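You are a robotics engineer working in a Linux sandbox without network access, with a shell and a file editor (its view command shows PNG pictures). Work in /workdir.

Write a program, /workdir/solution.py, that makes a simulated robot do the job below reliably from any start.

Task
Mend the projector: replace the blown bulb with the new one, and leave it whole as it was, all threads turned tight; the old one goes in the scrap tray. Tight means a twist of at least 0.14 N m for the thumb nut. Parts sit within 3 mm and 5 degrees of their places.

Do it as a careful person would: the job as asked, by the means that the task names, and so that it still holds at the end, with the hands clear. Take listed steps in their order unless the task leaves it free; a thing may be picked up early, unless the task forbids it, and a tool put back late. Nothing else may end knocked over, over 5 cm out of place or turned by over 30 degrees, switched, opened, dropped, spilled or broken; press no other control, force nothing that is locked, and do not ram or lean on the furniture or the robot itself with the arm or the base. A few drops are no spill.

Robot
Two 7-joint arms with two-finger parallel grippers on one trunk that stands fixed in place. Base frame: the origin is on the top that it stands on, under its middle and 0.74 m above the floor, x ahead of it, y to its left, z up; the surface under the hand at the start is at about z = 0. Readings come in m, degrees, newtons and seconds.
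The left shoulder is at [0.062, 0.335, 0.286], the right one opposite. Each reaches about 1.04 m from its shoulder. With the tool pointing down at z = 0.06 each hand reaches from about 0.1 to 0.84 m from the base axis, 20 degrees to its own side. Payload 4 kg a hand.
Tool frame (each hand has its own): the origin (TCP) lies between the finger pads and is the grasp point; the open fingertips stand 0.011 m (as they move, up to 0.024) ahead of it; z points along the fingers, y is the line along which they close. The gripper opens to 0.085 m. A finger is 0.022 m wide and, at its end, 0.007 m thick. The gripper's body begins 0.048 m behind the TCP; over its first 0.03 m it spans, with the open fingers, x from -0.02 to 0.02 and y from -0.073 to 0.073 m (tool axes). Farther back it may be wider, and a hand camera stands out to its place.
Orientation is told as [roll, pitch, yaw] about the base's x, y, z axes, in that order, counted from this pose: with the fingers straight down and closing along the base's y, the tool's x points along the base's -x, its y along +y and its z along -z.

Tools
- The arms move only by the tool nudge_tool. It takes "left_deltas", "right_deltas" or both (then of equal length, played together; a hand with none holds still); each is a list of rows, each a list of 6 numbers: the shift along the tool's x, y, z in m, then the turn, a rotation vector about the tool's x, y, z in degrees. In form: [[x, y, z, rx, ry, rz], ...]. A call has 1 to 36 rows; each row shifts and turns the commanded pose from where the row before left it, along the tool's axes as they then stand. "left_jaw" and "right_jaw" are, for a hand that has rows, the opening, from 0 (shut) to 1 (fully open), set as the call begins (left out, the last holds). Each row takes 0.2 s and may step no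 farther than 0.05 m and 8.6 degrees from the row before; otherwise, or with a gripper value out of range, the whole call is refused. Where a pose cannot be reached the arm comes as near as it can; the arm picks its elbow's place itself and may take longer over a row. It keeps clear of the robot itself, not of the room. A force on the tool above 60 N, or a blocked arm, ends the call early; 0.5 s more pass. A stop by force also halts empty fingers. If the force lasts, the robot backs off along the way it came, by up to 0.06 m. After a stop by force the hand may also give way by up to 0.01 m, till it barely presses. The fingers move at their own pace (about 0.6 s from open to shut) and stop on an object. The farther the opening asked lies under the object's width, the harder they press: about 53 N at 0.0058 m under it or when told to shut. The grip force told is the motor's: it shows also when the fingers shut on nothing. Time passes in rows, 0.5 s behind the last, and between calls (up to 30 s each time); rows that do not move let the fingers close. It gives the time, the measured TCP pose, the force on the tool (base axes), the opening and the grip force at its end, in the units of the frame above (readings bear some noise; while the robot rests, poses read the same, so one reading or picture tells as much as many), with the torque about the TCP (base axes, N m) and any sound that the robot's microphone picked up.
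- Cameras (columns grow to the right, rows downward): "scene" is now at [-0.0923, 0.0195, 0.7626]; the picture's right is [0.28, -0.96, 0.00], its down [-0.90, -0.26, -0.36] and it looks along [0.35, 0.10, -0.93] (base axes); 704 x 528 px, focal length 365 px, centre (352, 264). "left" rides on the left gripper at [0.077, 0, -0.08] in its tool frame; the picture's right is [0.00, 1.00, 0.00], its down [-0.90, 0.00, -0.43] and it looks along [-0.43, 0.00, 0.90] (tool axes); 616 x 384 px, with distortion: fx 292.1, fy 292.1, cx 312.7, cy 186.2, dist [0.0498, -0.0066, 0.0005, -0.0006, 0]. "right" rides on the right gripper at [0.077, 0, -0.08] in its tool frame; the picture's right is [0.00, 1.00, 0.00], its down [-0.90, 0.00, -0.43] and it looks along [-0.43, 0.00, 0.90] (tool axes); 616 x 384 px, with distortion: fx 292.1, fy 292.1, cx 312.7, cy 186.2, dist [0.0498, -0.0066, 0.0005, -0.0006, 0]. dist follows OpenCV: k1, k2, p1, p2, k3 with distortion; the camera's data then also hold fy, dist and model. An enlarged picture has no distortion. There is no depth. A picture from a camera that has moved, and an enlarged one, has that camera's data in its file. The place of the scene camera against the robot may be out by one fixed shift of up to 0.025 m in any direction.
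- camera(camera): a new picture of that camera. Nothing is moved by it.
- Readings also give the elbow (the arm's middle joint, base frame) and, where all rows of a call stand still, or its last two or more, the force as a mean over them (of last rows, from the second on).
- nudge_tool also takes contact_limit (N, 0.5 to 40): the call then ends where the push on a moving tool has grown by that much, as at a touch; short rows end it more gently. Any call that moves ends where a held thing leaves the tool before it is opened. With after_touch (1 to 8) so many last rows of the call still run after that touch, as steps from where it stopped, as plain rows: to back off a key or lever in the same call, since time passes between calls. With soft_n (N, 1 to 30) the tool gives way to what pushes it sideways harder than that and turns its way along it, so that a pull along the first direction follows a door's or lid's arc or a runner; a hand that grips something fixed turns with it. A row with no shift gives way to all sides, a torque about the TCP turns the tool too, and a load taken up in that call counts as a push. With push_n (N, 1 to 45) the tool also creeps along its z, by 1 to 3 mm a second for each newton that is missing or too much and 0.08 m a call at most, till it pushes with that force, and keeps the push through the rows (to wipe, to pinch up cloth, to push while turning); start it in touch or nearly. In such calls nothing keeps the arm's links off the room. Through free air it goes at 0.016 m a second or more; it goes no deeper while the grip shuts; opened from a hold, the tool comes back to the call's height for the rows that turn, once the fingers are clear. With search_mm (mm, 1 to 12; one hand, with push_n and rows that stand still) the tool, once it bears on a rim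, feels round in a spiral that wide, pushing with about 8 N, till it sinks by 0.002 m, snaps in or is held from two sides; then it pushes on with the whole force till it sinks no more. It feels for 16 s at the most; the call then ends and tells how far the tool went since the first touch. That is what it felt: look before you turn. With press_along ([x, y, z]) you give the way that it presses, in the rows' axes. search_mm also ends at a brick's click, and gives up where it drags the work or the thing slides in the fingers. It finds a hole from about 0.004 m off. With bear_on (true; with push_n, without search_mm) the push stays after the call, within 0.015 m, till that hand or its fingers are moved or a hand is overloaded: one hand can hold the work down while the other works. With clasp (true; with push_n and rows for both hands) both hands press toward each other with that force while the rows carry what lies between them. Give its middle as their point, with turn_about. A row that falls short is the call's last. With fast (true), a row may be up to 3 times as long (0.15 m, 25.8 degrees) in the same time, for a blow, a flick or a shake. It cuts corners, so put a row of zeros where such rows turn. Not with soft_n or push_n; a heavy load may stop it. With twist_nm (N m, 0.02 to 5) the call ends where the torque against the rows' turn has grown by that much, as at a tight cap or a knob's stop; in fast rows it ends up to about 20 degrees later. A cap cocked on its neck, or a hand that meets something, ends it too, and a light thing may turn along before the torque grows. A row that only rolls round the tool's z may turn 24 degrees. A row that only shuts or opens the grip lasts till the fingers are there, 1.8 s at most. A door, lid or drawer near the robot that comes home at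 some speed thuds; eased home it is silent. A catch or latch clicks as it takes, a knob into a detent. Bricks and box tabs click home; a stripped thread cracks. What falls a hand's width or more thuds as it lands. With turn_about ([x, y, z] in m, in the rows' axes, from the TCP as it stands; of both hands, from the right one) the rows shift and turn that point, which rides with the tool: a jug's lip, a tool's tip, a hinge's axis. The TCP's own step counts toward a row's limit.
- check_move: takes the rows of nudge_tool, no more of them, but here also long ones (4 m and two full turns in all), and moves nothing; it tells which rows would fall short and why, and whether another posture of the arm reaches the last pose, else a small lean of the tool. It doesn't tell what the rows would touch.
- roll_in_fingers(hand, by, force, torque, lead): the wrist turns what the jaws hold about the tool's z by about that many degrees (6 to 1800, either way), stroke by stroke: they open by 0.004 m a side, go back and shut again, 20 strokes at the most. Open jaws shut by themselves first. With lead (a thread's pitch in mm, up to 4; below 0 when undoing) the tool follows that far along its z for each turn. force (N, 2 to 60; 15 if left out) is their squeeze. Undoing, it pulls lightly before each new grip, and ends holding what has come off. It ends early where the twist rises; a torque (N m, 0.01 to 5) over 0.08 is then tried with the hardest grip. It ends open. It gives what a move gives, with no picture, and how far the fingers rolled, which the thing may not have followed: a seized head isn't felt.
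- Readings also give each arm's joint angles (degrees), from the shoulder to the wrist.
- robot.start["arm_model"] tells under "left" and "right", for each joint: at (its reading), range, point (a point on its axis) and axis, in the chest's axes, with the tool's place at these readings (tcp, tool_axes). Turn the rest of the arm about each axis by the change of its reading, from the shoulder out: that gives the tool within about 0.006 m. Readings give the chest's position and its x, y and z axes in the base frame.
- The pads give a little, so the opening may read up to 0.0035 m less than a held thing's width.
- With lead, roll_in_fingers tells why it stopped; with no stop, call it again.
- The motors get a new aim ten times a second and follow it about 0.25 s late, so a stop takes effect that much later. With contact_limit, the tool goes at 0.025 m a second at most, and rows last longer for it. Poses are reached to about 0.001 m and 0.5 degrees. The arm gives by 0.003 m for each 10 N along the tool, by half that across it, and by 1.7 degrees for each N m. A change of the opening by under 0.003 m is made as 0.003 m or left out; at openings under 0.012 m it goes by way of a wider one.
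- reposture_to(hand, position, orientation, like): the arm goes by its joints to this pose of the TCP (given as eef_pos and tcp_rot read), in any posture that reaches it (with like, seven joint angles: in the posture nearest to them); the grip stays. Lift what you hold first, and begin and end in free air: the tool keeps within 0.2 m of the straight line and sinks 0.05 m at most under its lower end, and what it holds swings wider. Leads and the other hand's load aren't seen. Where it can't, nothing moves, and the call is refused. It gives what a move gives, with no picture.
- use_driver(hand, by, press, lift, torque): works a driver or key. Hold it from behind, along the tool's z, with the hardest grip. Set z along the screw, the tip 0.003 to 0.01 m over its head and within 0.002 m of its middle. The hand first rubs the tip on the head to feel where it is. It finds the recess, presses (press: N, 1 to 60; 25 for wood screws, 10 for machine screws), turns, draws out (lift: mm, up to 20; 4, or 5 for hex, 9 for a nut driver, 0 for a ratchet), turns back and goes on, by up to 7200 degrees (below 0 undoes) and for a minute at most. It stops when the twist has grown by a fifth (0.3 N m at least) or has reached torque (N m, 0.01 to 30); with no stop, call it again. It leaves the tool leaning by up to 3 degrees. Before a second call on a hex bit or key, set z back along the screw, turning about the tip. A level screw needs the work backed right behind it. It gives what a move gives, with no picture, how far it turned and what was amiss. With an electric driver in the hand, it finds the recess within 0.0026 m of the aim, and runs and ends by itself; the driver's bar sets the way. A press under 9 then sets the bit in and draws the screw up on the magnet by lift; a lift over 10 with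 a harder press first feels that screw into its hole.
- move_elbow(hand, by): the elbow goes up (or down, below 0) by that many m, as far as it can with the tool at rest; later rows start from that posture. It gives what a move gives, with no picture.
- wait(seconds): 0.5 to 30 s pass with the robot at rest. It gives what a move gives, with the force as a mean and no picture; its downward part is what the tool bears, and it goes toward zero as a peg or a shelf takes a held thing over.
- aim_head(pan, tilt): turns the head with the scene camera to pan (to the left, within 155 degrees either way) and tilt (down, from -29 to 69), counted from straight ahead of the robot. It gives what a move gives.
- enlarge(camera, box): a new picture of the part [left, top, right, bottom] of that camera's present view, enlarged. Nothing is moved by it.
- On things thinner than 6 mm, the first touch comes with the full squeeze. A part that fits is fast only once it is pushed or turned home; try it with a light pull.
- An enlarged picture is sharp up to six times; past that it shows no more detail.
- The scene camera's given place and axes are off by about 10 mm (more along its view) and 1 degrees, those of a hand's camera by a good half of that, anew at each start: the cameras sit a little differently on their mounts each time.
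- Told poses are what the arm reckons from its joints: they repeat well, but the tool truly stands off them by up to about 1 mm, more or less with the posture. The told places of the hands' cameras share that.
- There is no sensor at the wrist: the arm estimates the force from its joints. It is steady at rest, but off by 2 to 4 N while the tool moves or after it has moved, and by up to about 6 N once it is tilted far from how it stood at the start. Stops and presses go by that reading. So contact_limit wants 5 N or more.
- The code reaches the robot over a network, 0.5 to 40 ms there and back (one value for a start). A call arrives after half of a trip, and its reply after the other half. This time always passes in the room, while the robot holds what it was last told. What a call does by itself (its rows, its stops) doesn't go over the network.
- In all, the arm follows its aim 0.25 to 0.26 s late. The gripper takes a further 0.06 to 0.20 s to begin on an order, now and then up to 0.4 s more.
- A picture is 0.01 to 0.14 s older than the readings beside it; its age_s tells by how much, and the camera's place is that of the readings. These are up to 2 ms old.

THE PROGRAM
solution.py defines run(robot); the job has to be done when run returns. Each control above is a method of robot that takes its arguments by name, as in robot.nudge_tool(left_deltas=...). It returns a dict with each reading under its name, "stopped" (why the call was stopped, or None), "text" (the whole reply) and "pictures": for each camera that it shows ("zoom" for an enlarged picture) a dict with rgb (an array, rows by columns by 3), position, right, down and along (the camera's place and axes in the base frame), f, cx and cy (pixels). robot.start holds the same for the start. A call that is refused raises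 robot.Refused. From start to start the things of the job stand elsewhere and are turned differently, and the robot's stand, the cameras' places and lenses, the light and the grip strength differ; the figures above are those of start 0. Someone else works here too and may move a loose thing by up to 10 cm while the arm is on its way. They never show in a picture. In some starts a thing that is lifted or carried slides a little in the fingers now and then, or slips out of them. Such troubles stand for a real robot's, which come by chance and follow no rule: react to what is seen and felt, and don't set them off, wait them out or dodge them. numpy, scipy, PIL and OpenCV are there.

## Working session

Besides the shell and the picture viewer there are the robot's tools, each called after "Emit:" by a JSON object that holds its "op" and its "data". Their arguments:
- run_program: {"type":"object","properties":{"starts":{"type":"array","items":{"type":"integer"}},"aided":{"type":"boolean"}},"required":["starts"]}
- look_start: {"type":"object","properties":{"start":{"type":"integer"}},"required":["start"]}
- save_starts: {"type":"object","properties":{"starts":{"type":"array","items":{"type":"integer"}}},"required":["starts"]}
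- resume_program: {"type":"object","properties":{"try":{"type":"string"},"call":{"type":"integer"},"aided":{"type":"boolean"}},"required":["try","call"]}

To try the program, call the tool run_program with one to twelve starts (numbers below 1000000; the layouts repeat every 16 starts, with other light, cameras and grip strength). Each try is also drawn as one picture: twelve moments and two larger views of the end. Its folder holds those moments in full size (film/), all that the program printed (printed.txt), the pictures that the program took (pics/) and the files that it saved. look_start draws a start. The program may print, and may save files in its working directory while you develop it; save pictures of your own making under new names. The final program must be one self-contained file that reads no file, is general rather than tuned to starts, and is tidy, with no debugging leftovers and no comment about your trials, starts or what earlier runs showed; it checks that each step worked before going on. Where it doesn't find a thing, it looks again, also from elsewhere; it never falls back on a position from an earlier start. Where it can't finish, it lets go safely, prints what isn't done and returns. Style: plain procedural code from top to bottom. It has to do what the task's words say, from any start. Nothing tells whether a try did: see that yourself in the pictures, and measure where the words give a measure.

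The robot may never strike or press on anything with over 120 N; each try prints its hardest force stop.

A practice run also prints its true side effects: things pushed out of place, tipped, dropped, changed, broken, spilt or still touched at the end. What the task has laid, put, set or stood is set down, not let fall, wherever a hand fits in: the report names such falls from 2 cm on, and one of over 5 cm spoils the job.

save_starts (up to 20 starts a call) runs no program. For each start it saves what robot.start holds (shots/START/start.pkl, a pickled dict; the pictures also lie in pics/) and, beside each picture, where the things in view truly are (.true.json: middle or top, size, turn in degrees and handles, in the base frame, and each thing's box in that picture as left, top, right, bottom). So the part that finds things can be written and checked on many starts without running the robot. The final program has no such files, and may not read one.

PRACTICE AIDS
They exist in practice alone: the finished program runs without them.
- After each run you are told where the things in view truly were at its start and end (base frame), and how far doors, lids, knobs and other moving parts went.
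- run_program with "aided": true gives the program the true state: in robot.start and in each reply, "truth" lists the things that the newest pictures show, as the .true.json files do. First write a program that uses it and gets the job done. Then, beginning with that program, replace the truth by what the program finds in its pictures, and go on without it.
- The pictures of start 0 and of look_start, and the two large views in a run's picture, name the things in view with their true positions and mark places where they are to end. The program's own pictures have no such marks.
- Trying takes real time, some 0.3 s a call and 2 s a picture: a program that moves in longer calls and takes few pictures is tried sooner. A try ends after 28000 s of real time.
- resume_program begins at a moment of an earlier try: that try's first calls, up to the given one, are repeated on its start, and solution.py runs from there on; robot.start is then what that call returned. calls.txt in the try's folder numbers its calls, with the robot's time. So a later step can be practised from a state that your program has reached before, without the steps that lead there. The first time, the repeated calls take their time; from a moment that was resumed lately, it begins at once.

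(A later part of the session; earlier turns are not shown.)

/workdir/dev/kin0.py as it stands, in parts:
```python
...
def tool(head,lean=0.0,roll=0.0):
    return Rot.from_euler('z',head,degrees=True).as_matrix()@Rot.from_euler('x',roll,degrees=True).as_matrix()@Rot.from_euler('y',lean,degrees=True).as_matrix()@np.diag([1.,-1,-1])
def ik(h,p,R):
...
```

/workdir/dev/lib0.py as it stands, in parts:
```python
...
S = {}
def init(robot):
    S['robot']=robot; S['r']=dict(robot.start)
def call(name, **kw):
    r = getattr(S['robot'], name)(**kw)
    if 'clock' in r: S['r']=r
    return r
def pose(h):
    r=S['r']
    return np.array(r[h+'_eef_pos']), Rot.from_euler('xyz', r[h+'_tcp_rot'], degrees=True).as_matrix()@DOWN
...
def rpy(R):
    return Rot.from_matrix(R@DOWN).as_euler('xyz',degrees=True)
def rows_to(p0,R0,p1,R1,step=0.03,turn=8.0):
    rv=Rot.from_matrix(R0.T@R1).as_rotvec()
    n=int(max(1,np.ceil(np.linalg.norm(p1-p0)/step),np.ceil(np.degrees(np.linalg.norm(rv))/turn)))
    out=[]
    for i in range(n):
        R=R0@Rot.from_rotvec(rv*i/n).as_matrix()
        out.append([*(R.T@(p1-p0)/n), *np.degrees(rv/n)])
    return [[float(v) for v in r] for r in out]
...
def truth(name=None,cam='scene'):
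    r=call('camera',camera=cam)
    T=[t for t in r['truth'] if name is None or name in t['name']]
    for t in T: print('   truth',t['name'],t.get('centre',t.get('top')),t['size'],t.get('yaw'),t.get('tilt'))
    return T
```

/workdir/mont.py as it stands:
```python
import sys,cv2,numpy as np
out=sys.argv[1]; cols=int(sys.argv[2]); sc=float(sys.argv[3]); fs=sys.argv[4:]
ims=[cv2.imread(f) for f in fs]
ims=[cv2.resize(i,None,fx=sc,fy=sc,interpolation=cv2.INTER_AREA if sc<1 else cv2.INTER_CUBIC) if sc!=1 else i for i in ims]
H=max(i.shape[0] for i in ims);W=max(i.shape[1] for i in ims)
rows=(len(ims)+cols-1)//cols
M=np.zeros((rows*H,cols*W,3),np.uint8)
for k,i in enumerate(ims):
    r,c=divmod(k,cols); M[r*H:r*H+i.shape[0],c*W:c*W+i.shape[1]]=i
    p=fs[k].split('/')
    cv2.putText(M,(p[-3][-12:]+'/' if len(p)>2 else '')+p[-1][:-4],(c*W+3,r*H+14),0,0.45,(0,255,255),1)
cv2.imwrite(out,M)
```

```bash
cd /workdir/dev; cat > lib1.py <<'EOF'
CMD={}
def cmd(h):
    if h not in CMD: CMD[h]=pose(h)
    return CMD[h]
def short(h,tag):
    r=S['r']
    extra=[l for l in r['text'].split('\n') if not l.startswith(('left_','right_','clock','chest','head','left joints','right joints','stopped'))]
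    print(tag,r['clock'],r[h+'_eef_pos'],r[h+'_tcp_rot'],'F',r[h+'_wrist_force'],'M',r[h+'_moment'][2],'w',r[h+'_gripper_width'],r[h+'_grasp_force'],'q',[int(v) for v in r[h+'_joint angles']],(r['stopped'] or '')[:90],' ; '.join(extra)[:160])
def play(h,rows,w=None,tag='',**kw):
    p,R=cmd(h)
    for i in range(0,len(rows),36):
        a={h+'_deltas':[[float(v) for v in x] for x in rows[i:i+36]]}
        if w is not None: a[h+'_jaw']=float(np.clip(w/0.085,0,1))
        r=call('nudge_tool',**a,**kw)
        if r['stopped'] or 'out of reach' in r['text']:
            CMD.pop(h); break
        for x in rows[i:i+36]:
            p=p+R@np.array(x[:3]); R=R@Rot.from_rotvec(x[3:],degrees=True).as_matrix()
        CMD[h]=(p,R)
    if tag: short(h,tag)
    return r
def go(h,p=None,R=None,w=None,step=0.03,turn=8.0,tag='go',**kw):
    p0,R0=cmd(h)
    return play(h,rows_to(p0,R0,p0 if p is None else np.array(p,float),R0 if R is None else R,step,turn),w,tag,**kw)
def grip(h,w,tag='grip'):
    return play(h,[[0]*6],w,tag)
def rep(h,p,R,tag='rep'):
    q=ik(h,p,R)
    r=call('reposture_to',hand=h,position=[float(v) for v in p],orientation=[float(v) for v in rpy(R)],like=[float(v) for v in q])
    CMD[h]=(np.array(p,float),R)
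    if tag: short(h,tag)
def spin(h,deg,dz=0,w=None,per=24,tag='',**kw):
    n=int(np.ceil(abs(deg)/per))
    rows=([[0]*6] if w is not None else [])+[[0,0,dz/n,0,0,deg/n]]*n
    return play(h,rows,w,tag,**kw)
def az(h,p):
    return np.degrees(np.arctan2(p[1]-(0.33 if h=='left' else -0.33),p[0]-0.06))
EOF
cat > e4.py <<'EOF'
def undo(h,xy,place):
    a=az(h,xy)
    rep(h,[*xy,0.25],tool(a-120))
    go(h,[*xy,0.174],w=0.034,step=0.015)
    for k in range(14):
        spin(h,-240,-0.000667,w=0.018,tag='undo%d'%k)
        if k>=8:
            p,R=cmd(h)
            go(h,p+[0,0,0.003],step=0.0015,tag=' pull')
            if pose(h)[0][2]>p[2]+0.002: break
            go(h,p,tag='')
        spin(h,240,w=0.031,tag='' if k else 'back')
    truth('nut',h)
    p,R=cmd(h)
    go(h,p+[0,0,0.06],step=0.01)
    rep(h,[*place,0.23],tool(0))
    go(h,[*place,0.04])
    go(h,[*place,0.015],step=0.003,contact_limit=6)
    grip(h,0.035)
    go(h,[*place,0.25])
def run(robot):
    init(robot); h='left'
    rep('right',[0.36,-0.33,0.50],tool(0,-10))
    undo(h,[0.17,-0.08],[0.40,0.22])
    undo(h,[0.13,0.01],[0.40,0.27])
    rep(h,[0.15,-0.035,0.25],tool(-90))
    go(h,[0.15,-0.035,0.20],w=0.085)
    call('camera',camera=h)
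    go(h,[0.15,-0.035,0.145],step=0.015)
    grip(h,0.051)
    call('camera',camera=h)
    go(h,[0.15,-0.035,0.165],step=0.003)
    truth('hood',h)
    go(h,[0.15,-0.035,0.25],step=0.01)
    truth('hood',h)
    rep(h,[0.45,0.38,0.25],tool(0))
    go(h,[0.45,0.38,0.08])
    go(h,[0.45,0.38,0.05],step=0.003,contact_limit=6)
    grip(h,0.085)
    go(h,[0.45,0.38,0.25])
    call('enlarge',camera='scene',box=[380,240,480,315])
    truth()
    for hd in (-90,0,-180):
        rep(h,[0.15,-0.035,0.24],tool(hd))
        call('camera',camera=h)
        call('enlarge',camera=h,box=[190,90,430,240])
EOF
cat lib0.py kin0.py lib1.py e4.py > ../solution.py
```

```text
(no output)
```

Emit:
{"op": "run_program", "data": {"starts": [0], "aided": true}}

```text
start 0: the program ran to its end; ended at 230 s after 81 calls; force stops 0; side effects: none; picture: runs/006_start0/film.png
truly, at the start (base frame, m): lamp hood middle [0.15, -0.035, 0.113], turned -90.0 degrees; new bulb middle [0.045, -0.24, 0.013], turned 155.0 degrees; thumb nut middle [0.13, 0.01, 0.155], turned -90.0 degrees; thumb nut middle [0.17, -0.08, 0.155], turned -90.0 degrees; proj scrap top [0.249, 0.281, 0.004], turned -81.0 degrees; leaflet middle [0.405, -0.067, 0.133], turned -97.0 degrees; slide projector middle [0.15, 0.014, 0.08], turned -90.0 degrees; scrap tray middle [0.249, 0.281, 0.014], turned -81.0 degrees; bulb holder middle [0.14, -0.245, 0.009], turned -90.0 degrees
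truly, at the end (base frame, m): lamp hood middle [0.451, 0.38, 0.035], turned 0.0 degrees; new bulb middle [0.045, -0.24, 0.013], turned 155.0 degrees; thumb nut middle [0.406, 0.361, 0.078], turned 0.0 degrees; thumb nut middle [0.4, 0.22, 0.008], turned -135.0 degrees; blown bulb middle [0.15, -0.043, 0.108], turned -90.0 degrees; proj scrap top [0.249, 0.281, 0.004], turned -81.0 degrees; slide projector middle [0.15, 0.014, 0.08], turned -90.0 degrees; leaflet middle [0.421, -0.064, 0.133], turned -101.0 degrees; bulb holder middle [0.14, -0.245, 0.009], turned -90.0 degrees; scrap tray middle [0.249, 0.281, 0.014], turned -81.0 degrees
, 108, 0, 63, -9]  
rep 192.8 [0.1494, -0.0351, 0.25] [-0.1, -0.1, 90.0] F [0.8, -0.5, -1.4] M -0.08 w 0.0357 0.1 q [73, 12, -2, 102, 0, 64, 13]  
go 194.2 [0.1497, -0.0345, 0.2001] [-0.2, 0.1, 90.0] F [0.9, 0.2, -0.7] M -0.01 w 0.0853 0.1 q [73, 16, -3, 108, 1, 54, 12]  
go 195.5 [0.1496, -0.0349, 0.1439] [-0.1, 0.1, 90.0] F [0.1, 0.2, -1.3] M 0.08 w 0.0853 0.0 q [73, 21, -3, 113, 2, 44, 11]  
grip 196.6 [0.1499, -0.035, 0.145] [-0.1, 0.1, 90.0] F [0.2, 0.1, -1.0] M 0.06 w 0.054 20.4 q [73, 21, -3, 113, 2, 44, 11]  
go 198.6 [0.1496, -0.0337, 0.157] [-0.5, -0.3, 89.8] F [0.4, -2.2, -23.0] M -0.17 w 0.054 23.2 q [73, 20, -3, 112, 2, 47, 11]  
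   truth lamp hood [0.15, -0.035, 0.121] [0.104, 0.054, 0.07] -90.0 2
go 200.9 [0.1497, -0.035, 0.2499] [-0.1, 0.1, 90.0] F [-0.3, -0.5, -3.1] M 0.04 w 0.054 21.7 q [72, 12, -4, 103, 1, 64, 12]  
   truth lamp hood [0.15, -0.036, 0.209] [0.104, 0.054, 0.07] -90.0 0
rep 205.2 [0.4495, 0.3803, 0.2496] [-0.3, -0.1, 179.8] F [-0.5, -0.6, -2.4] M -0.08 w 0.054 21.6 q [-5, 14, 2, 100, 0, 65, 8]  
go 206.9 [0.4496, 0.3804, 0.0792] [-0.3, -0.1, 179.8] F [-0.6, -0.4, -2.3] M -0.06 w 0.054 21.5 q [-7, 30, 0, 114, 0, 34, 7]  
go 208.2 [0.4496, 0.3802, 0.0756] [0.0, 0.3, 179.8] F [-0.8, -0.5, -0.6] M 0.06 w 0.054 21.7 q [-7, 31, 0, 115, 0, 33, 7] stopped in row 4 (left hand): the force on the tool changed by as much as was asked; the c 
grip 209.2 [0.4496, 0.3802, 0.0755] [0.0, 0.3, 179.8] F [-0.3, -0.5, -0.8] M 0.07 w 0.0853 0.1 q [-7, 31, 0, 115, 0, 33, 7]  
go 210.9 [0.4504, 0.3804, 0.2503] [0.1, 0.4, 179.8] F [1.1, -0.1, -1.2] M 0.04 w 0.0853 0.0 q [-8, 14, 0, 100, 0, 64, 7]  
   truth lamp hood [0.451, 0.38, 0.035] [0.104, 0.054, 0.07] 0.0 0
   truth new bulb [0.045, -0.24, 0.013] [0.025, 0.025, 0.06] 155.0 90
   truth thumb nut [0.406, 0.361, 0.078] [0.022, 0.022, 0.015] 0.0 0
   truth thumb nut [0.4, 0.22, 0.008] [0.022, 0.022, 0.015] -135.0 0
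   truth blown bulb [0.15, -0.043, 0.108] [0.025, 0.025, 0.06] -90.0 0
   truth proj scrap [0.249, 0.281, 0.004] [0.124, 0.094] -81.0 None
   truth scrap tray [0.249, 0.281, 0.014] [0.13, 0.1, 0.028] -81.0 0
rep 215.2 [0.1494, -0.0348, 0.2401] [-0.2, -0.1, 89.9] F [0.6, 0.1, -0.6] M -0.04 w 0.0853 0.0 q [74, 13, -2, 104, 1, 62, 13]  
rep 220.4 [0.1498, -0.0343, 0.2398] [0.2, -0.1, 179.9] F [0.1, 0.2, -1.3] M -0.02 w 0.0853 0.0 q [76, 13, 0, 104, 0, 62, -75]  
rep 230.2 [0.1497, -0.035, 0.2398] [0.1, -0.1, 0.1] F [0.5, -0.3, -0.6] M 0.08 w 0.0853 0.0 q [73, 13, -3, 104, 1, 62, 102]
```

```bash
cd /workdir/runs/006_start0; cut -c1-200 printed.txt | grep -v "truth [a-su-z]" | head -60; python3 /workdir/mont.py /workdir/pics/a.png 2 1 $(ls pics/*.png | tail -8)
```

```text
rep 8.4 [0.3595, -0.3302, 0.4997] [0.0, 9.8, 179.9] F [0.6, 1.0, 1.3] M 0.09 w 0.0853 0.1 q [0, -6, 0, 78, 0, 99, 0]  
rep 11.6 [0.1697, -0.0804, 0.2496] [0.3, 0.0, -15.0] F [0.5, 0.2, -0.9] M 0.01 w 0.0853 0.1 q [74, 19, -1, 94, 0, 66, 119]  
go 13.3 [0.1696, -0.0793, 0.1737] [0.0, -0.2, -14.9] F [0.9, 0.0, -0.8] M -0.02 w 0.0336 0.0 q [74, 23, 0, 102, 0, 53, 119]  
undo0 18.0 [0.1702, -0.0802, 0.1748] [0.2, -0.2, -135.0] F [0.4, 0.0, -0.3] M 0.04 w 0.0212 20.7 q [120, 41, 75, 104, -43, 69, -76]  
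back 21.8 [0.1703, -0.0804, 0.1749] [-0.1, -0.2, -15.0] F [-0.1, -0.9, -1.2] M -0.03 w 0.0315 0.0 q [30, 62, -94, 100, 62, 88, 62]  
undo1 25.7 [0.1698, -0.0805, 0.1752] [0.3, 0.0, -134.6] F [3.7, 0.0, -0.5] M -0.2 w 0.0212 19.9 q [121, 41, 76, 104, -43, 70, -77]  
undo2 33.4 [0.1702, -0.08, 0.1762] [0.2, 0.0, -134.6] F [3.2, 0.6, -0.7] M -0.07 w 0.0212 19.8 q [121, 41, 76, 104, -43, 70, -77]  
undo3 40.9 [0.1697, -0.0804, 0.1769] [0.3, 0.0, -134.8] F [3.6, 0.3, -1.5] M -0.13 w 0.0212 20.3 q [121, 41, 76, 103, -43, 70, -77]  
undo4 48.4 [0.1696, -0.0806, 0.1786] [0.1, 0.2, -134.5] F [2.5, 0.4, -0.7] M -0.08 w 0.0212 20.8 q [121, 41, 76, 103, -43, 70, -77]  
undo5 56.1 [0.1697, -0.0804, 0.1794] [0.1, -0.2, -134.8] F [4.1, 0.2, -1.3] M -0.14 w 0.0212 20.2 q [121, 41, 76, 103, -43, 70, -77]  
undo6 63.9 [0.1695, -0.0805, 0.1803] [0.2, 0.0, -134.8] F [3.2, -2.7, -0.8] M -0.15 w 0.0212 20.6 q [121, 41, 76, 103, -43, 70, -77]  
undo7 71.3 [0.1699, -0.0802, 0.1817] [0.1, 0.1, -134.8] F [4.4, 1.1, -0.7] M -0.17 w 0.0212 19.9 q [121, 41, 76, 103, -42, 71, -77]  
undo8 78.8 [0.1697, -0.0808, 0.1825] [0.1, 0.0, -134.8] F [2.5, 1.3, -0.9] M -0.05 w 0.0212 20.2 q [121, 41, 76, 103, -43, 71, -77]  
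 pull 79.9 [0.1697, -0.0808, 0.1825] [0.0, 0.1, -134.8] F [3.5, 0.1, -7.8] M -0.06 w 0.0212 20.7 q [121, 41, 76, 103, -42, 71, -77]  
   truth thumb nut [0.13, 0.01, 0.155] [0.022, 0.022, 0.015] -90.0 0
   truth thumb nut [0.17, -0.08, 0.161] [0.022, 0.022, 0.015] -91.0 0
go 81.6 [0.1698, -0.0796, 0.246] [0.1, 0.1, -134.9] F [0.7, -1.7, -2.0] M -0.14 w 0.0212 24.4 q [123, 36, 80, 96, -36, 78, -82]  
rep 87.0 [0.4, 0.2207, 0.2297] [0.1, -0.1, -179.9] F [0.0, -0.6, -1.5] M -0.04 w 0.0212 24.1 q [17, 11, 0, 108, 0, 59, -17]  
go 89.0 [0.4002, 0.2203, 0.0399] [0.1, -0.1, -179.9] F [-0.1, -0.2, -1.0] M -0.14 w 0.0212 24.4 q [17, 33, 0, 122, 0, 23, -17]  
go 90.5 [0.3999, 0.2198, 0.0303] [0.0, -0.1, -179.9] F [0.0, -1.1, 0.1] M 0.03 w 0.0212 24.3 q [17, 34, 0, 123, 0, 22, -17] stopped in row 5 (left hand): the force on the tool changed by as much as wa
grip 91.6 [0.3999, 0.2198, 0.0302] [0.0, -0.1, -179.9] F [0.4, -1.1, -0.3] M 0.03 w 0.0357 0.0 q [17, 34, 0, 123, 0, 22, -17]  
go 93.9 [0.3993, 0.2204, 0.2507] [0.1, 0.0, -179.9] F [1.7, -0.8, -1.5] M -0.16 w 0.0357 0.1 q [17, 10, 0, 106, 0, 63, -17]  
rep 101.5 [0.1303, 0.0097, 0.25] [0.0, -0.3, -17.5] F [0.2, -0.3, -1.4] M -0.07 w 0.0357 0.0 q [78, 6, 0, 110, 0, 62, 119]  
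go 103.2 [0.1302, 0.0105, 0.1732] [0.1, -0.2, -17.4] F [0.6, -0.9, -1.7] M -0.02 w 0.0357 0.0 q [77, 13, 0, 119, 0, 47, 119]  
undo0 108.3 [0.1298, 0.0097, 0.1742] [0.2, -0.2, -137.8] F [0.5, -0.9, -1.5] M -0.05 w 0.0212 20.3 q [136, 47, 99, 121, -48, 75, -59]  
back 112.9 [0.1295, 0.0101, 0.1743] [-0.2, -0.1, -17.6] F [0.5, -0.3, -1.2] M -0.05 w 0.0315 0.0 q [27, 28, -69, 118, 32, 55, 84]  
undo1 117.0 [0.1301, 0.0101, 0.1751] [0.4, 0.0, -137.1] F [5.6, 2.7, 0.5] M -0.11 w 0.0212 20.0 q [136, 47, 99, 121, -48, 75, -60]  
undo2 125.7 [0.1298, 0.0094, 0.1771] [0.4, -0.3, -137.5] F [1.2, -1.7, -1.6] M 0.04 w 0.0212 25.0 q [137, 46, 99, 121, -48, 75, -60]  
undo3 133.7 [0.1296, 0.0095, 0.1782] [0.3, -0.1, -137.6] F [2.4, -1.2, -1.7] M -0.09 w 0.0212 20.7 q [137, 46, 99, 120, -47, 75, -60]  
undo4 141.6 [0.1297, 0.0096, 0.1794] [0.4, -0.3, -137.3] F [2.2, -1.3, -0.5] M -0.07 w 0.0212 21.0 q [137, 46, 99, 120, -47, 75, -60]  
undo5 149.4 [0.1299, 0.0094, 0.1805] [0.4, -0.2, -137.5] F [2.4, -1.2, -0.4] M -0.06 w 0.0212 20.4 q [137, 46, 99, 120, -47, 75, -60]  
undo6 157.4 [0.13, 0.0098, 0.1816] [0.3, 0.0, -137.4] F [1.5, -0.3, 0.1] M -0.03 w 0.0212 20.4 q [137, 46, 99, 120, -47, 75, -61]  
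undo7 165.4 [0.13, 0.0096, 0.1826] [0.3, -0.1, -137.6] F [1.7, -1.3, -0.2] M -0.08 w 0.0212 20.5 q [137, 45, 99, 120, -47, 75, -61]  
undo8 173.2 [0.1299, 0.0096, 0.1835] [0.3, 0.0, -137.3] F [2.9, 1.5, 1.0] M -0.11 w 0.0212 20.8 q [137, 45, 99, 120, -46, 75, -61]  
 pull 174.3 [0.1299, 0.0096, 0.1835] [0.3, 0.1, -137.5] F [4.1, -3.1, -7.3] M -0.09 w 0.0212 20.5 q [137, 45, 99, 120, -46, 75, -61]  
   truth thumb nut [0.13, 0.01, 0.161] [0.022, 0.022, 0.015] -93.0 0
   truth thumb nut [0.4, 0.22, 0.008] [0.022, 0.022, 0.015] -135.0 0
go 175.3 [0.1297, 0.0103, 0.2138] [0.2, -0.3, -137.5] F [0.1, 0.4, -1.1] M -0.17 w 0.016 0.1 q [139, 43, 103, 117, -43, 78, -64] stopped in row 3 (left hand): the held thing left the tool; the command
rep 181.7 [0.4, 0.2697, 0.2299] [-0.1, 0.0, -180.0] F [-0.2, -0.3, -0.9] M 0.15 w 0.0191 0.0 q [10, 10, 0, 110, 0, 59, -9]  
go 183.8 [0.3993, 0.27, 0.04] [-0.2, -0.1, 180.0] F [-0.3, -0.5, -0.2] M -0.07 w 0.0191 0.1 q [10, 32, 0, 125, 0, 22, -9]  
go 185.9 [0.3997, 0.2702, 0.0247] [0.0, 0.0, 180.0] F [-0.4, -0.3, -0.9] M -0.03 w 0.0155 0.0 q [9, 34, 0, 125, 0, 19, -9] stopped in row 8 (left hand): the force on the tool changed by as much as was
grip 187.0 [0.3997, 0.2702, 0.0246] [0.0, 0.0, 180.0] F [0.0, -0.3, -1.9] M -0.04 w 0.0357 0.0 q [9, 34, 0, 125, 0, 19, -9]  
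go 189.3 [0.3995, 0.2702, 0.2503] [0.0, 0.1, 180.0] F [-0.3, -0.2, -1.0] M -0.03 w 0.0357 0.0 q [9, 8, 0, 108, 0, 63, -9]  
rep 192.8 [0.1494, -0.0351, 0.25] [-0.1, -0.1, 90.0] F [0.8, -0.5, -1.4] M -0.08 w 0.0357 0.1 q [73, 12, -2, 102, 0, 64, 13]  
go 194.2 [0.1497, -0.0345, 0.2001] [-0.2, 0.1, 90.0] F [0.9, 0.2, -0.7] M -0.01 w 0.0853 0.1 q [73, 16, -3, 108, 1, 54, 12]  
go 195.5 [0.1496, -0.0349, 0.1439] [-0.1, 0.1, 90.0] F [0.1, 0.2, -1.3] M 0.08 w 0.0853 0.0 q [73, 21, -3, 113, 2, 44, 11]  
grip 196.6 [0.1499, -0.035, 0.145] [-0.1, 0.1, 90.0] F [0.2, 0.1, -1.0] M 0.06 w 0.054 20.4 q [73, 21, -3, 113, 2, 44, 11]  
go 198.6 [0.1496, -0.0337, 0.157] [-0.5, -0.3, 89.8] F [0.4, -2.2, -23.0] M -0.17 w 0.054 23.2 q [73, 20, -3, 112, 2, 47, 11]  
go 200.9 [0.1497, -0.035, 0.2499] [-0.1, 0.1, 90.0] F [-0.3, -0.5, -3.1] M 0.04 w 0.054 21.7 q [72, 12, -4, 103, 1, 64, 12]  
rep 205.2 [0.4495, 0.3803, 0.2496] [-0.3, -0.1, 179.8] F [-0.5, -0.6, -2.4] M -0.08 w 0.054 21.6 q [-5, 14, 2, 100, 0, 65, 8]  
go 206.9 [0.4496, 0.3804, 0.0792] [-0.3, -0.1, 179.8] F [-0.6, -0.4, -2.3] M -0.06 w 0.054 21.5 q [-7, 30, 0, 114, 0, 34, 7]  
go 208.2 [0.4496, 0.3802, 0.0756] [0.0, 0.3, 179.8] F [-0.8, -0.5, -0.6] M 0.06 w 0.054 21.7 q [-7, 31, 0, 115, 0, 33, 7] stopped in row 4 (left hand): the force on the tool changed by as much as was 
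grip 209.2 [0.4496, 0.3802, 0.0755] [0.0, 0.3, 179.8] F [-0.3, -0.5, -0.8] M 0.07 w 0.0853 0.1 q [-7, 31, 0, 115, 0, 33, 7]  
go 210.9 [0.4504, 0.3804, 0.2503] [0.1, 0.4, 179.8] F [1.1, -0.1, -1.2] M 0.04 w 0.0853 0.0 q [-8, 14, 0, 100, 0, 64, 7]  
   truth thumb nut [0.406, 0.361, 0.078] [0.022, 0.022, 0.015] 0.0 0
   truth thumb nut [0.4, 0.22, 0.008] [0.022, 0.022, 0.015] -135.0 0
rep 215.2 [0.1494, -0.0348, 0.2401] [-0.2, -0.1, 89.9] F [0.6, 0.1, -0.6] M -0.04 w 0.0853 0.0 q [74, 13, -2, 104, 1, 62, 13]  
rep 220.4 [0.1498, -0.0343, 0.2398] [0.2, -0.1, 179.9] F [0.1, 0.2, -1.3] M -0.02 w 0.0853 0.0 q [76, 13, 0, 104, 0, 62, -75]  
rep 230.2 [0.1497, -0.035, 0.2398] [0.1, -0.1, 0.1] F [0.5, -0.3, -0.6] M 0.08 w 0.0853 0.0 q [73, 13, -3, 104, 1, 62, 102]  
```

View /workdir/pics/a.png

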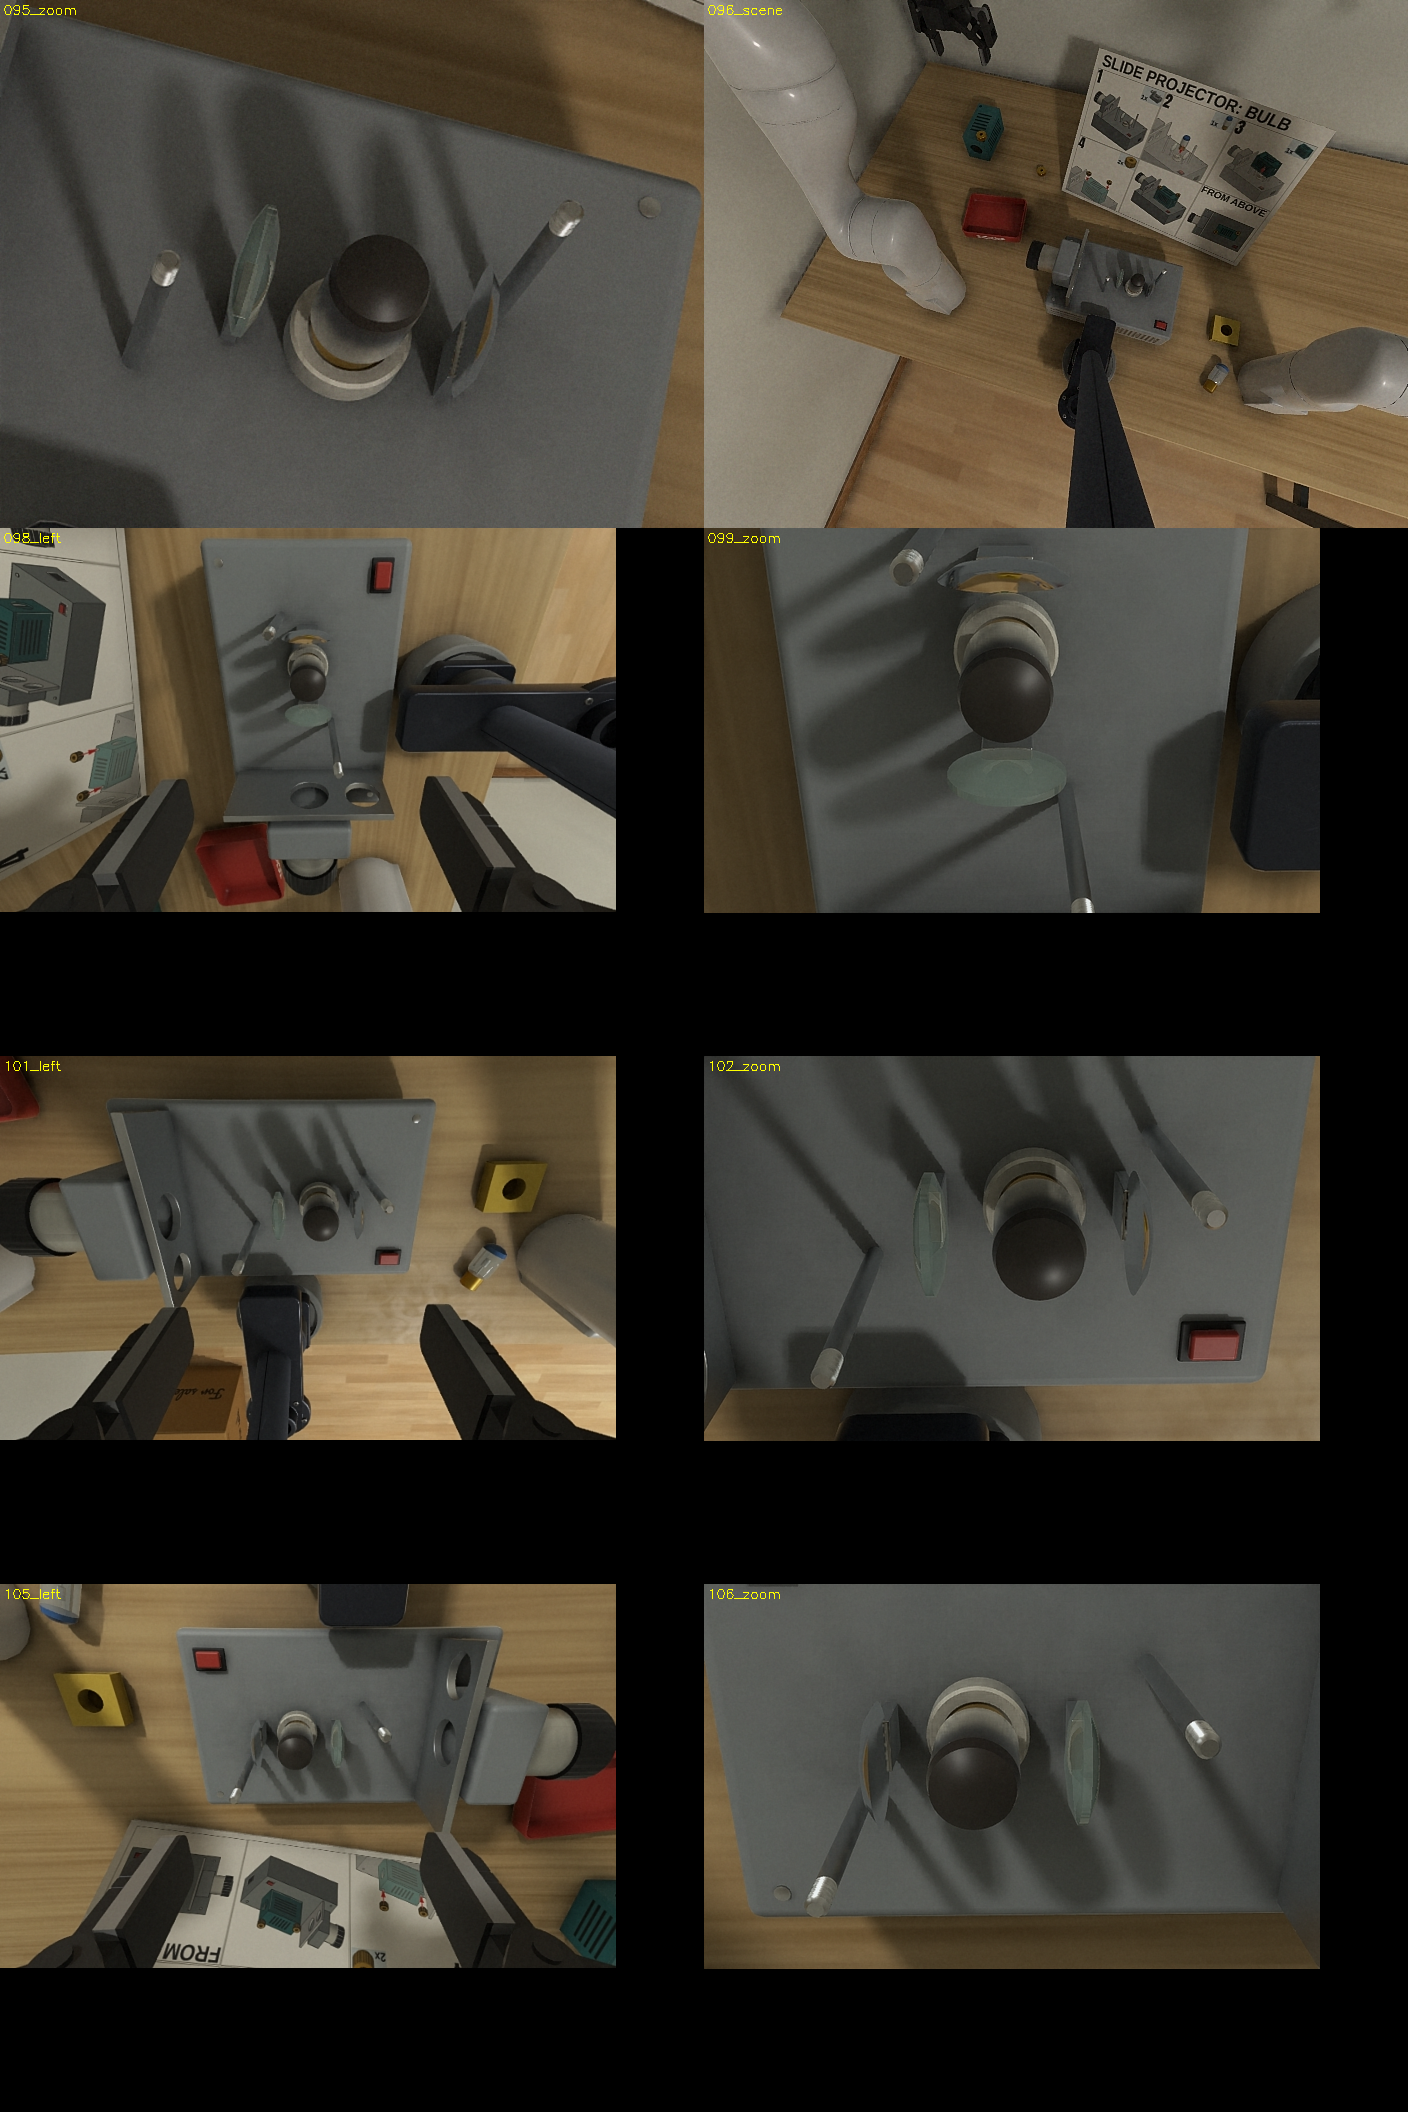

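```bash
cd /workdir/dev; cat > e5.py <<'EOF'
def run(robot):
    init(robot); h='left'
    rep('right',[0.36,-0.33,0.50],tool(0,-10),tag='')
    P=[0.17,-0.08,0.25]; a=az(h,P)
    for per,amp in ((24,60),(12,60),(6,60),(12,120)):
        rep(h,P,tool(a-amp),tag='REP %d %d'%(per,amp))
        for k in range(2):
            spin(h,-2*amp,per=per,tag='  f')
            spin(h,2*amp,per=per,tag='  b')
    rep(h,P,tool(a),tag='REP')
    play(h,[[0,0,-0.00014,0,0,0.14]]*30,tag='round')
    play(h,[[0,0,-0.00004,0,0,0.04]]*30,tag='round')
    play(h,[[0,0,0,0,0,0.004]]*36,tag='round')
    r=call('move_elbow',hand=h,by=0.1); short(h,'elbow')
    r=call('check_move',left_deltas=[[0,0,0,0,0,-179],[0,0,0,0,0,-60]]); print(r['text'])
    r=call('check_move',left_deltas=[[0,0,0.2,0,0,0],[0.5,0,0,0,0,0]]); print(r['text'], [k for k in r if k!='truth'])
EOF
cat lib0.py kin0.py lib1.py e5.py > ../solution.py
```

```text
(no output)
```

Emit:
{"op": "run_program", "data": {"starts": [0]}}

```text
start 0: the program ran to its end; ended at 101 s after 28 calls; force stops 0; side effects: none; picture: runs/007_start0/film.png
truly, at the start (base frame, m): lamp hood middle [0.15, -0.035, 0.113], turned -90.0 degrees; new bulb middle [0.045, -0.24, 0.013], turned 155.0 degrees; thumb nut middle [0.13, 0.01, 0.155], turned -90.0 degrees; thumb nut middle [0.17, -0.08, 0.155], turned -90.0 degrees; proj scrap top [0.249, 0.281, 0.004], turned -81.0 degrees; leaflet middle [0.405, -0.067, 0.133], turned -97.0 degrees; slide projector middle [0.15, 0.014, 0.08], turned -90.0 degrees; scrap tray middle [0.249, 0.281, 0.014], turned -81.0 degrees; bulb holder middle [0.14, -0.245, 0.009], turned -90.0 degrees
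truly, at the end (base frame, m): lamp hood middle [0.15, -0.035, 0.113], turned -90.0 degrees; new bulb middle [0.045, -0.24, 0.013], turned 155.0 degrees; thumb nut middle [0.13, 0.01, 0.155], turned -90.0 degrees; thumb nut middle [0.17, -0.08, 0.155], turned -90.0 degrees; proj scrap top [0.249, 0.281, 0.004], turned -81.0 degrees; slide projector middle [0.15, 0.014, 0.08], turned -90.0 degrees; leaflet middle [0.405, -0.067, 0.133], turned -97.0 degrees; bulb holder middle [0.14, -0.245, 0.009], turned -90.0 degrees; scrap tray middle [0.249, 0.281, 0.014], turned -81.0 degrees
, 67, -52]  
  b 32.3 [0.1702, -0.0803, 0.2501] [-0.2, 0.1, 44.6] F [0.5, 0.1, -1.4] M -0.1 w 0.0853 0.1 q [73, 18, -1, 94, 0, 66, 60]  
REP 6 60 33.0 [0.1698, -0.0804, 0.25] [-0.1, 0.1, 44.9] F [0.6, 0.0, -1.4] M -0.08 w 0.0853 0.0 q [73, 18, -1, 94, 0, 66, 59]  
  f 37.5 [0.1696, -0.0801, 0.2504] [0.1, 0.1, 165.3] F [0.6, -0.5, -0.7] M -0.04 w 0.0853 0.0 q [90, 19, 20, 95, -7, 66, -53]  
  b 42.0 [0.1701, -0.0798, 0.2497] [-0.2, 0.2, 45.1] F [0.8, 1.2, -1.5] M -0.04 w 0.0853 0.1 q [73, 18, -2, 94, 0, 66, 59]  
  f 46.5 [0.1698, -0.08, 0.25] [0.2, -0.1, 165.0] F [0.5, -0.5, -1.1] M -0.02 w 0.0853 0.0 q [91, 19, 22, 95, -8, 67, -51]  
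  b 51.1 [0.1703, -0.0802, 0.25] [0.0, -0.2, 45.0] F [0.7, -0.4, -1.4] M -0.17 w 0.0853 0.1 q [73, 19, -2, 94, 1, 66, 59]  
REP 12 120 54.9 [0.1705, -0.0803, 0.2499] [-0.2, -0.1, -15.0] F [0.8, -0.5, -2.3] M -0.13 w 0.0853 0.1 q [74, 18, 0, 94, 0, 66, 119]  
  f 59.4 [0.1702, -0.0798, 0.2496] [0.2, 0.0, -135.0] F [0.2, -0.9, -0.7] M 0.0 w 0.0853 0.1 q [109, 23, 49, 95, -18, 69, -101]  
  b 63.9 [0.1705, -0.0799, 0.2505] [-0.3, 0.0, -15.0] F [0.4, 0.1, -1.2] M -0.08 w 0.0853 0.2 q [73, 18, -1, 94, 0, 66, 119]  
  f 68.4 [0.1703, -0.0803, 0.2493] [-0.2, 0.0, -135.0] F [1.8, -0.7, -1.7] M -0.07 w 0.0853 0.0 q [108, 23, 48, 95, -18, 69, -101]  
  b 72.9 [0.1704, -0.0804, 0.2498] [0.0, -0.1, -15.2] F [0.1, 0.2, -1.1] M -0.13 w 0.0853 0.1 q [73, 18, -1, 94, 0, 66, 119]  
REP 79.6 [0.1701, -0.08, 0.2498] [0.2, 0.0, 104.7] F [0.0, -0.8, -0.6] M -0.08 w 0.0853 0.1 q [74, 18, 0, 94, 0, 66, 0]  
round 86.1 [0.1704, -0.0802, 0.2528] [0.2, 0.0, 100.7] F [0.5, -0.4, -1.3] M -0.14 w 0.0853 0.0 q [74, 18, 0, 94, 0, 67, 4]  
round 92.6 [0.1704, -0.0802, 0.2528] [0.2, 0.0, 99.7] F [0.9, -1.3, -0.7] M -0.07 w 0.0853 0.0 q [74, 18, 0, 94, 0, 67, 5]  
round 100.3 [0.1704, -0.0802, 0.2528] [0.2, 0.0, 99.7] F [1.0, -1.2, -0.8] M -0.07 w 0.0853 0.1 q [74, 18, 0, 94, 0, 67, 5]  
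elbow 101.1 [0.1704, -0.0802, 0.2528] [0.2, 0.0, 99.7] F [0.9, -1.2, -0.8] M -0.07 w 0.0853 0.0 q [74, 18, 0, 94, 0, 67, 5]  left hand out of reach, approached as far as the arm can: row 1
left hand would fall short: row 2 (row 2: the arm would meet the robot's body; short by 0.0 m and 15.0 degrees; another posture of the arm reaches the last pose)
left hand would fall short: row 2 (row 2: joint 4 at its end (1 is at the shoulder); short by 0.191 m and 0.0 degrees; no clear posture reaches the last pose from here) ['stopped', 'text', 'left hand would fall short', 'pictures']
```

```bash
cd /workdir/runs/007_start0; python3 - <<'EOF'
import re
for l in open('printed.txt'):
    print(re.sub(r' F \[.*?\] M \S+ w \S+ \S+','',l.strip())[:400])
EOF
```

```text
REP 24 60 13.2 [0.1697, -0.0798, 0.2496] [0.0, 0.0, 44.9] q [72, 18, -2, 94, 0, 66, 59]
f 15.3 [0.1687, -0.0808, 0.2501] [-0.2, 0.0, 165.0] q [124, 41, 87, 96, -41, 84, -17]
b 17.3 [0.1702, -0.0802, 0.2502] [-0.1, -0.1, 44.7] q [74, 18, 0, 94, 0, 66, 60]
f 19.6 [0.1697, -0.0807, 0.2499] [-0.1, 0.0, 165.1] q [124, 41, 87, 96, -41, 84, -17]
b 21.6 [0.1699, -0.0803, 0.2506] [-0.2, -0.1, 44.5] q [74, 18, 0, 94, 0, 66, 60]
REP 12 60 22.3 [0.1698, -0.0801, 0.2502] [0.0, -0.1, 44.9] q [74, 18, 0, 94, 0, 66, 60]
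f 24.8 [0.17, -0.0798, 0.2503] [0.2, -0.2, 165.2] q [90, 19, 21, 95, -7, 67, -52]
b 27.3 [0.1701, -0.0801, 0.2505] [-0.2, -0.1, 44.8] q [72, 18, -3, 94, 1, 66, 59]
f 29.8 [0.1697, -0.08, 0.2505] [0.1, 0.0, 165.1] q [90, 19, 20, 95, -7, 67, -52]
b 32.3 [0.1702, -0.0803, 0.2501] [-0.2, 0.1, 44.6] q [73, 18, -1, 94, 0, 66, 60]
REP 6 60 33.0 [0.1698, -0.0804, 0.25] [-0.1, 0.1, 44.9] q [73, 18, -1, 94, 0, 66, 59]
f 37.5 [0.1696, -0.0801, 0.2504] [0.1, 0.1, 165.3] q [90, 19, 20, 95, -7, 66, -53]
b 42.0 [0.1701, -0.0798, 0.2497] [-0.2, 0.2, 45.1] q [73, 18, -2, 94, 0, 66, 59]
f 46.5 [0.1698, -0.08, 0.25] [0.2, -0.1, 165.0] q [91, 19, 22, 95, -8, 67, -51]
b 51.1 [0.1703, -0.0802, 0.25] [0.0, -0.2, 45.0] q [73, 19, -2, 94, 1, 66, 59]
REP 12 120 54.9 [0.1705, -0.0803, 0.2499] [-0.2, -0.1, -15.0] q [74, 18, 0, 94, 0, 66, 119]
f 59.4 [0.1702, -0.0798, 0.2496] [0.2, 0.0, -135.0] q [109, 23, 49, 95, -18, 69, -101]
b 63.9 [0.1705, -0.0799, 0.2505] [-0.3, 0.0, -15.0] q [73, 18, -1, 94, 0, 66, 119]
f 68.4 [0.1703, -0.0803, 0.2493] [-0.2, 0.0, -135.0] q [108, 23, 48, 95, -18, 69, -101]
b 72.9 [0.1704, -0.0804, 0.2498] [0.0, -0.1, -15.2] q [73, 18, -1, 94, 0, 66, 119]
REP 79.6 [0.1701, -0.08, 0.2498] [0.2, 0.0, 104.7] q [74, 18, 0, 94, 0, 66, 0]
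round 86.1 [0.1704, -0.0802, 0.2528] [0.2, 0.0, 100.7] q [74, 18, 0, 94, 0, 67, 4]
round 92.6 [0.1704, -0.0802, 0.2528] [0.2, 0.0, 99.7] q [74, 18, 0, 94, 0, 67, 5]
round 100.3 [0.1704, -0.0802, 0.2528] [0.2, 0.0, 99.7] q [74, 18, 0, 94, 0, 67, 5]
elbow 101.1 [0.1704, -0.0802, 0.2528] [0.2, 0.0, 99.7] q [74, 18, 0, 94, 0, 67, 5]  left hand out of reach, approached as far as the arm can: row 1
left hand would fall short: row 2 (row 2: the arm would meet the robot's body; short by 0.0 m and 15.0 degrees; another posture of the arm reaches the last pose)
left hand would fall short: row 2 (row 2: joint 4 at its end (1 is at the shoulder); short by 0.191 m and 0.0 degrees; no clear posture reaches the last pose from here) ['stopped', 'text', 'left hand would fall short', 'pictures']
```

```bash
cd /workdir/dev; python3 - <<'EOF'
s=open('lib1.py').read()
s=s.replace("""    p,R=cmd(h)
    for i in range(0,len(rows),36):""","""    p,R=cmd(h)
    rows=np.array(rows,float); c=np.round(np.cumsum(rows,0),4); c[:,3:]=np.round(c[:,3:],1); rows=np.diff(c,axis=0,prepend=0).round(4).tolist()
    for i in range(0,len(rows),36):""").replace("per=24","per=12")
open('lib1.py','w').write(s)
EOF
cat > e6.py <<'EOF'
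def run(robot):
    init(robot); h='left'
    S['r']=call('wait',seconds=0.5)
    B=np.array([0.15,-0.043,0])
    Z=lambda z: B+[0,0,z]
    rep(h,Z(0.22),tool(-90))
    go(h,Z(0.18),w=0.04)
    go(h,Z(0.131),step=0.01)
    call('enlarge',camera=h,box=[210,150,420,330])
    grip(h,0.022)
    for z in (0.134,0.137,0.140,0.143,0.146,0.150,0.16):
        go(h,Z(z),step=0.003,tag='pull %.3f'%z)
    truth('blown',h)
    call('enlarge',camera=h,box=[210,150,420,330])
    go(h,Z(0.2))
    call('enlarge',camera=h,box=[210,150,420,330])
    call('enlarge',camera='scene',box=[380,240,480,315])
    go(h,Z(0.15))
    for z in (0.144,0.141,0.138,0.135,0.132,0.129,0.126,0.123):
        go(h,Z(z),step=0.003,tag='push %.3f'%z)
    truth('blown',h)
    go(h,Z(0.2),step=0.005,tag='out')
    truth('blown',h)
    go(h,Z(0.32))
    rep(h,[0.36,0.40,0.32],tool(-90))
    W=np.array([0.36,0.40,0])
    go(h,W+[0,0,0.06])
    go(h,W+[0,0,0.04],step=0.003,contact_limit=6)
    grip(h,0.04)
    truth('blown',h)
    call('enlarge',camera=h,box=[210,150,420,330])
    call('enlarge',camera='scene',box=[170,120,270,195])
EOF
cat lib0.py kin0.py lib1.py e6.py > ../solution.py
```

```text
(no output)
```

Emit:
{"op": "resume_program", "data": {"try": "006_start0", "call": 81, "aided": true}}

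```text
start 0: the program ran to its end; ended at 272 s after 38 calls; force stops 0; side effects: none; picture: runs/008_start0/film.png
truly, at the start (base frame, m): lamp hood middle [0.15, -0.035, 0.113], turned -90.0 degrees; new bulb middle [0.045, -0.24, 0.013], turned 155.0 degrees; thumb nut middle [0.13, 0.01, 0.155], turned -90.0 degrees; thumb nut middle [0.17, -0.08, 0.155], turned -90.0 degrees; proj scrap top [0.249, 0.281, 0.004], turned -81.0 degrees; leaflet middle [0.405, -0.067, 0.133], turned -97.0 degrees; slide projector middle [0.15, 0.014, 0.08], turned -90.0 degrees; scrap tray middle [0.249, 0.281, 0.014], turned -81.0 degrees; bulb holder middle [0.14, -0.245, 0.009], turned -90.0 degrees
truly, at the end (base frame, m): lamp hood middle [0.453, 0.38, 0.035], turned -1.0 degrees; new bulb middle [0.045, -0.24, 0.013], turned 155.0 degrees; thumb nut middle [0.408, 0.361, 0.078], turned 0.0 degrees; thumb nut middle [0.4, 0.22, 0.008], turned -135.0 degrees; blown bulb middle [0.36, 0.399, 0.03], turned -89.0 degrees; proj scrap top [0.249, 0.281, 0.004], turned -81.0 degrees; scrap tray middle [0.249, 0.281, 0.014], turned -81.0 degrees
48 16.0 q [74, 20, -2, 111, 0, 47, 13]  
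   truth blown bulb [0.15, -0.043, 0.137] [0.025, 0.025, 0.06] -90.0 1
go 247.8 [0.1499, -0.0428, 0.2004] [0.1, 0.2, 90.0] F [-0.1, -0.9, -1.0] M -0.03 w 0.0248 16.0 q [74, 17, -2, 107, 0, 55, 13]  
go 248.8 [0.1497, -0.0429, 0.1496] [0.1, 0.2, 90.0] F [0.4, -0.3, -1.1] M 0.04 w 0.0248 15.9 q [74, 21, -2, 112, 1, 46, 12]  
push 0.144 249.9 [0.1497, -0.0429, 0.1443] [0.1, 0.2, 90.0] F [0.9, -0.9, -0.4] M 0.03 w 0.0248 15.9 q [74, 22, -2, 112, 1, 45, 12]  
push 0.141 250.8 [0.1498, -0.0428, 0.1411] [0.0, 0.2, 90.0] F [0.5, -1.7, -0.9] M -0.03 w 0.0248 16.0 q [74, 22, -2, 112, 1, 44, 12]  
push 0.138 251.7 [0.1499, -0.0428, 0.1379] [0.0, 0.2, 90.0] F [0.8, -1.2, -1.1] M -0.01 w 0.0248 15.8 q [74, 23, -2, 113, 1, 43, 12]  
push 0.135 252.6 [0.1499, -0.0427, 0.1347] [0.1, 0.2, 90.0] F [1.0, -0.7, -1.6] M 0.03 w 0.0248 15.5 q [74, 23, -2, 113, 1, 43, 12]  
push 0.132 253.5 [0.1495, -0.0431, 0.1323] [0.1, 0.2, 90.0] F [0.4, -0.3, -1.1] M 0.07 w 0.0248 15.8 q [74, 23, -2, 113, 1, 42, 12]  
push 0.129 254.4 [0.1497, -0.0435, 0.1321] [0.0, 0.3, 90.0] F [0.3, 0.9, 4.8] M 0.07 w 0.0248 16.3 q [74, 23, -2, 113, 1, 42, 12]  
push 0.126 255.3 [0.1498, -0.0434, 0.132] [0.0, 0.4, 90.0] F [0.2, 1.6, 11.1] M 0.07 w 0.0248 16.1 q [73, 23, -3, 113, 1, 42, 12]  
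push 0.123 256.2 [0.1499, -0.0439, 0.1308] [0.0, 0.5, 90.0] F [0.2, 2.3, 14.3] M 0.1 w 0.0248 16.8 q [73, 23, -3, 113, 1, 42, 12]  
   truth blown bulb [0.15, -0.044, 0.109] [0.025, 0.025, 0.06] -90.0 2
out 259.9 [0.1494, -0.0426, 0.2008] [0.1, 0.2, 90.0] F [0.3, -0.3, 0.4] M -0.05 w 0.0248 16.3 q [73, 17, -4, 107, 1, 55, 12]  
   truth blown bulb [0.149, -0.043, 0.179] [0.025, 0.025, 0.06] -89.0 0
go 261.5 [0.1502, -0.0431, 0.3206] [0.1, 0.2, 90.0] F [-0.2, -0.4, -2.9] M 0.04 w 0.0248 15.1 q [71, 10, -5, 92, 0, 77, 12]  
rep 266.7 [0.3596, 0.4002, 0.3198] [-0.2, -0.4, 89.9] F [-0.4, -0.3, -1.0] M 0.08 w 0.0248 15.6 q [2, 0, 15, 104, 0, 75, 103]  
go 269.7 [0.3598, 0.4004, 0.0601] [0.0, -0.1, 89.9] F [-0.6, -0.1, -0.9] M 0.13 w 0.0248 16.0 q [-6, 26, 9, 131, -11, 22, 114]  
go 271.2 [0.3608, 0.3997, 0.0517] [0.1, 0.0, 89.9] F [-0.3, 0.1, -0.3] M 0.05 w 0.0248 16.1 q [-6, 28, 8, 131, -11, 20, 115] stopped in row 5 (left hand): the force on the tool changed by as much as was asked; the c 
grip 272.1 [0.3608, 0.3997, 0.0517] [0.0, 0.0, 89.9] F [0.1, 0.1, -0.6] M 0.05 w 0.0399 0.1 q [-6, 28, 8, 131, -11, 20, 115]  
   truth blown bulb [0.36, 0.399, 0.03] [0.025, 0.025, 0.06] -89.0 0
```

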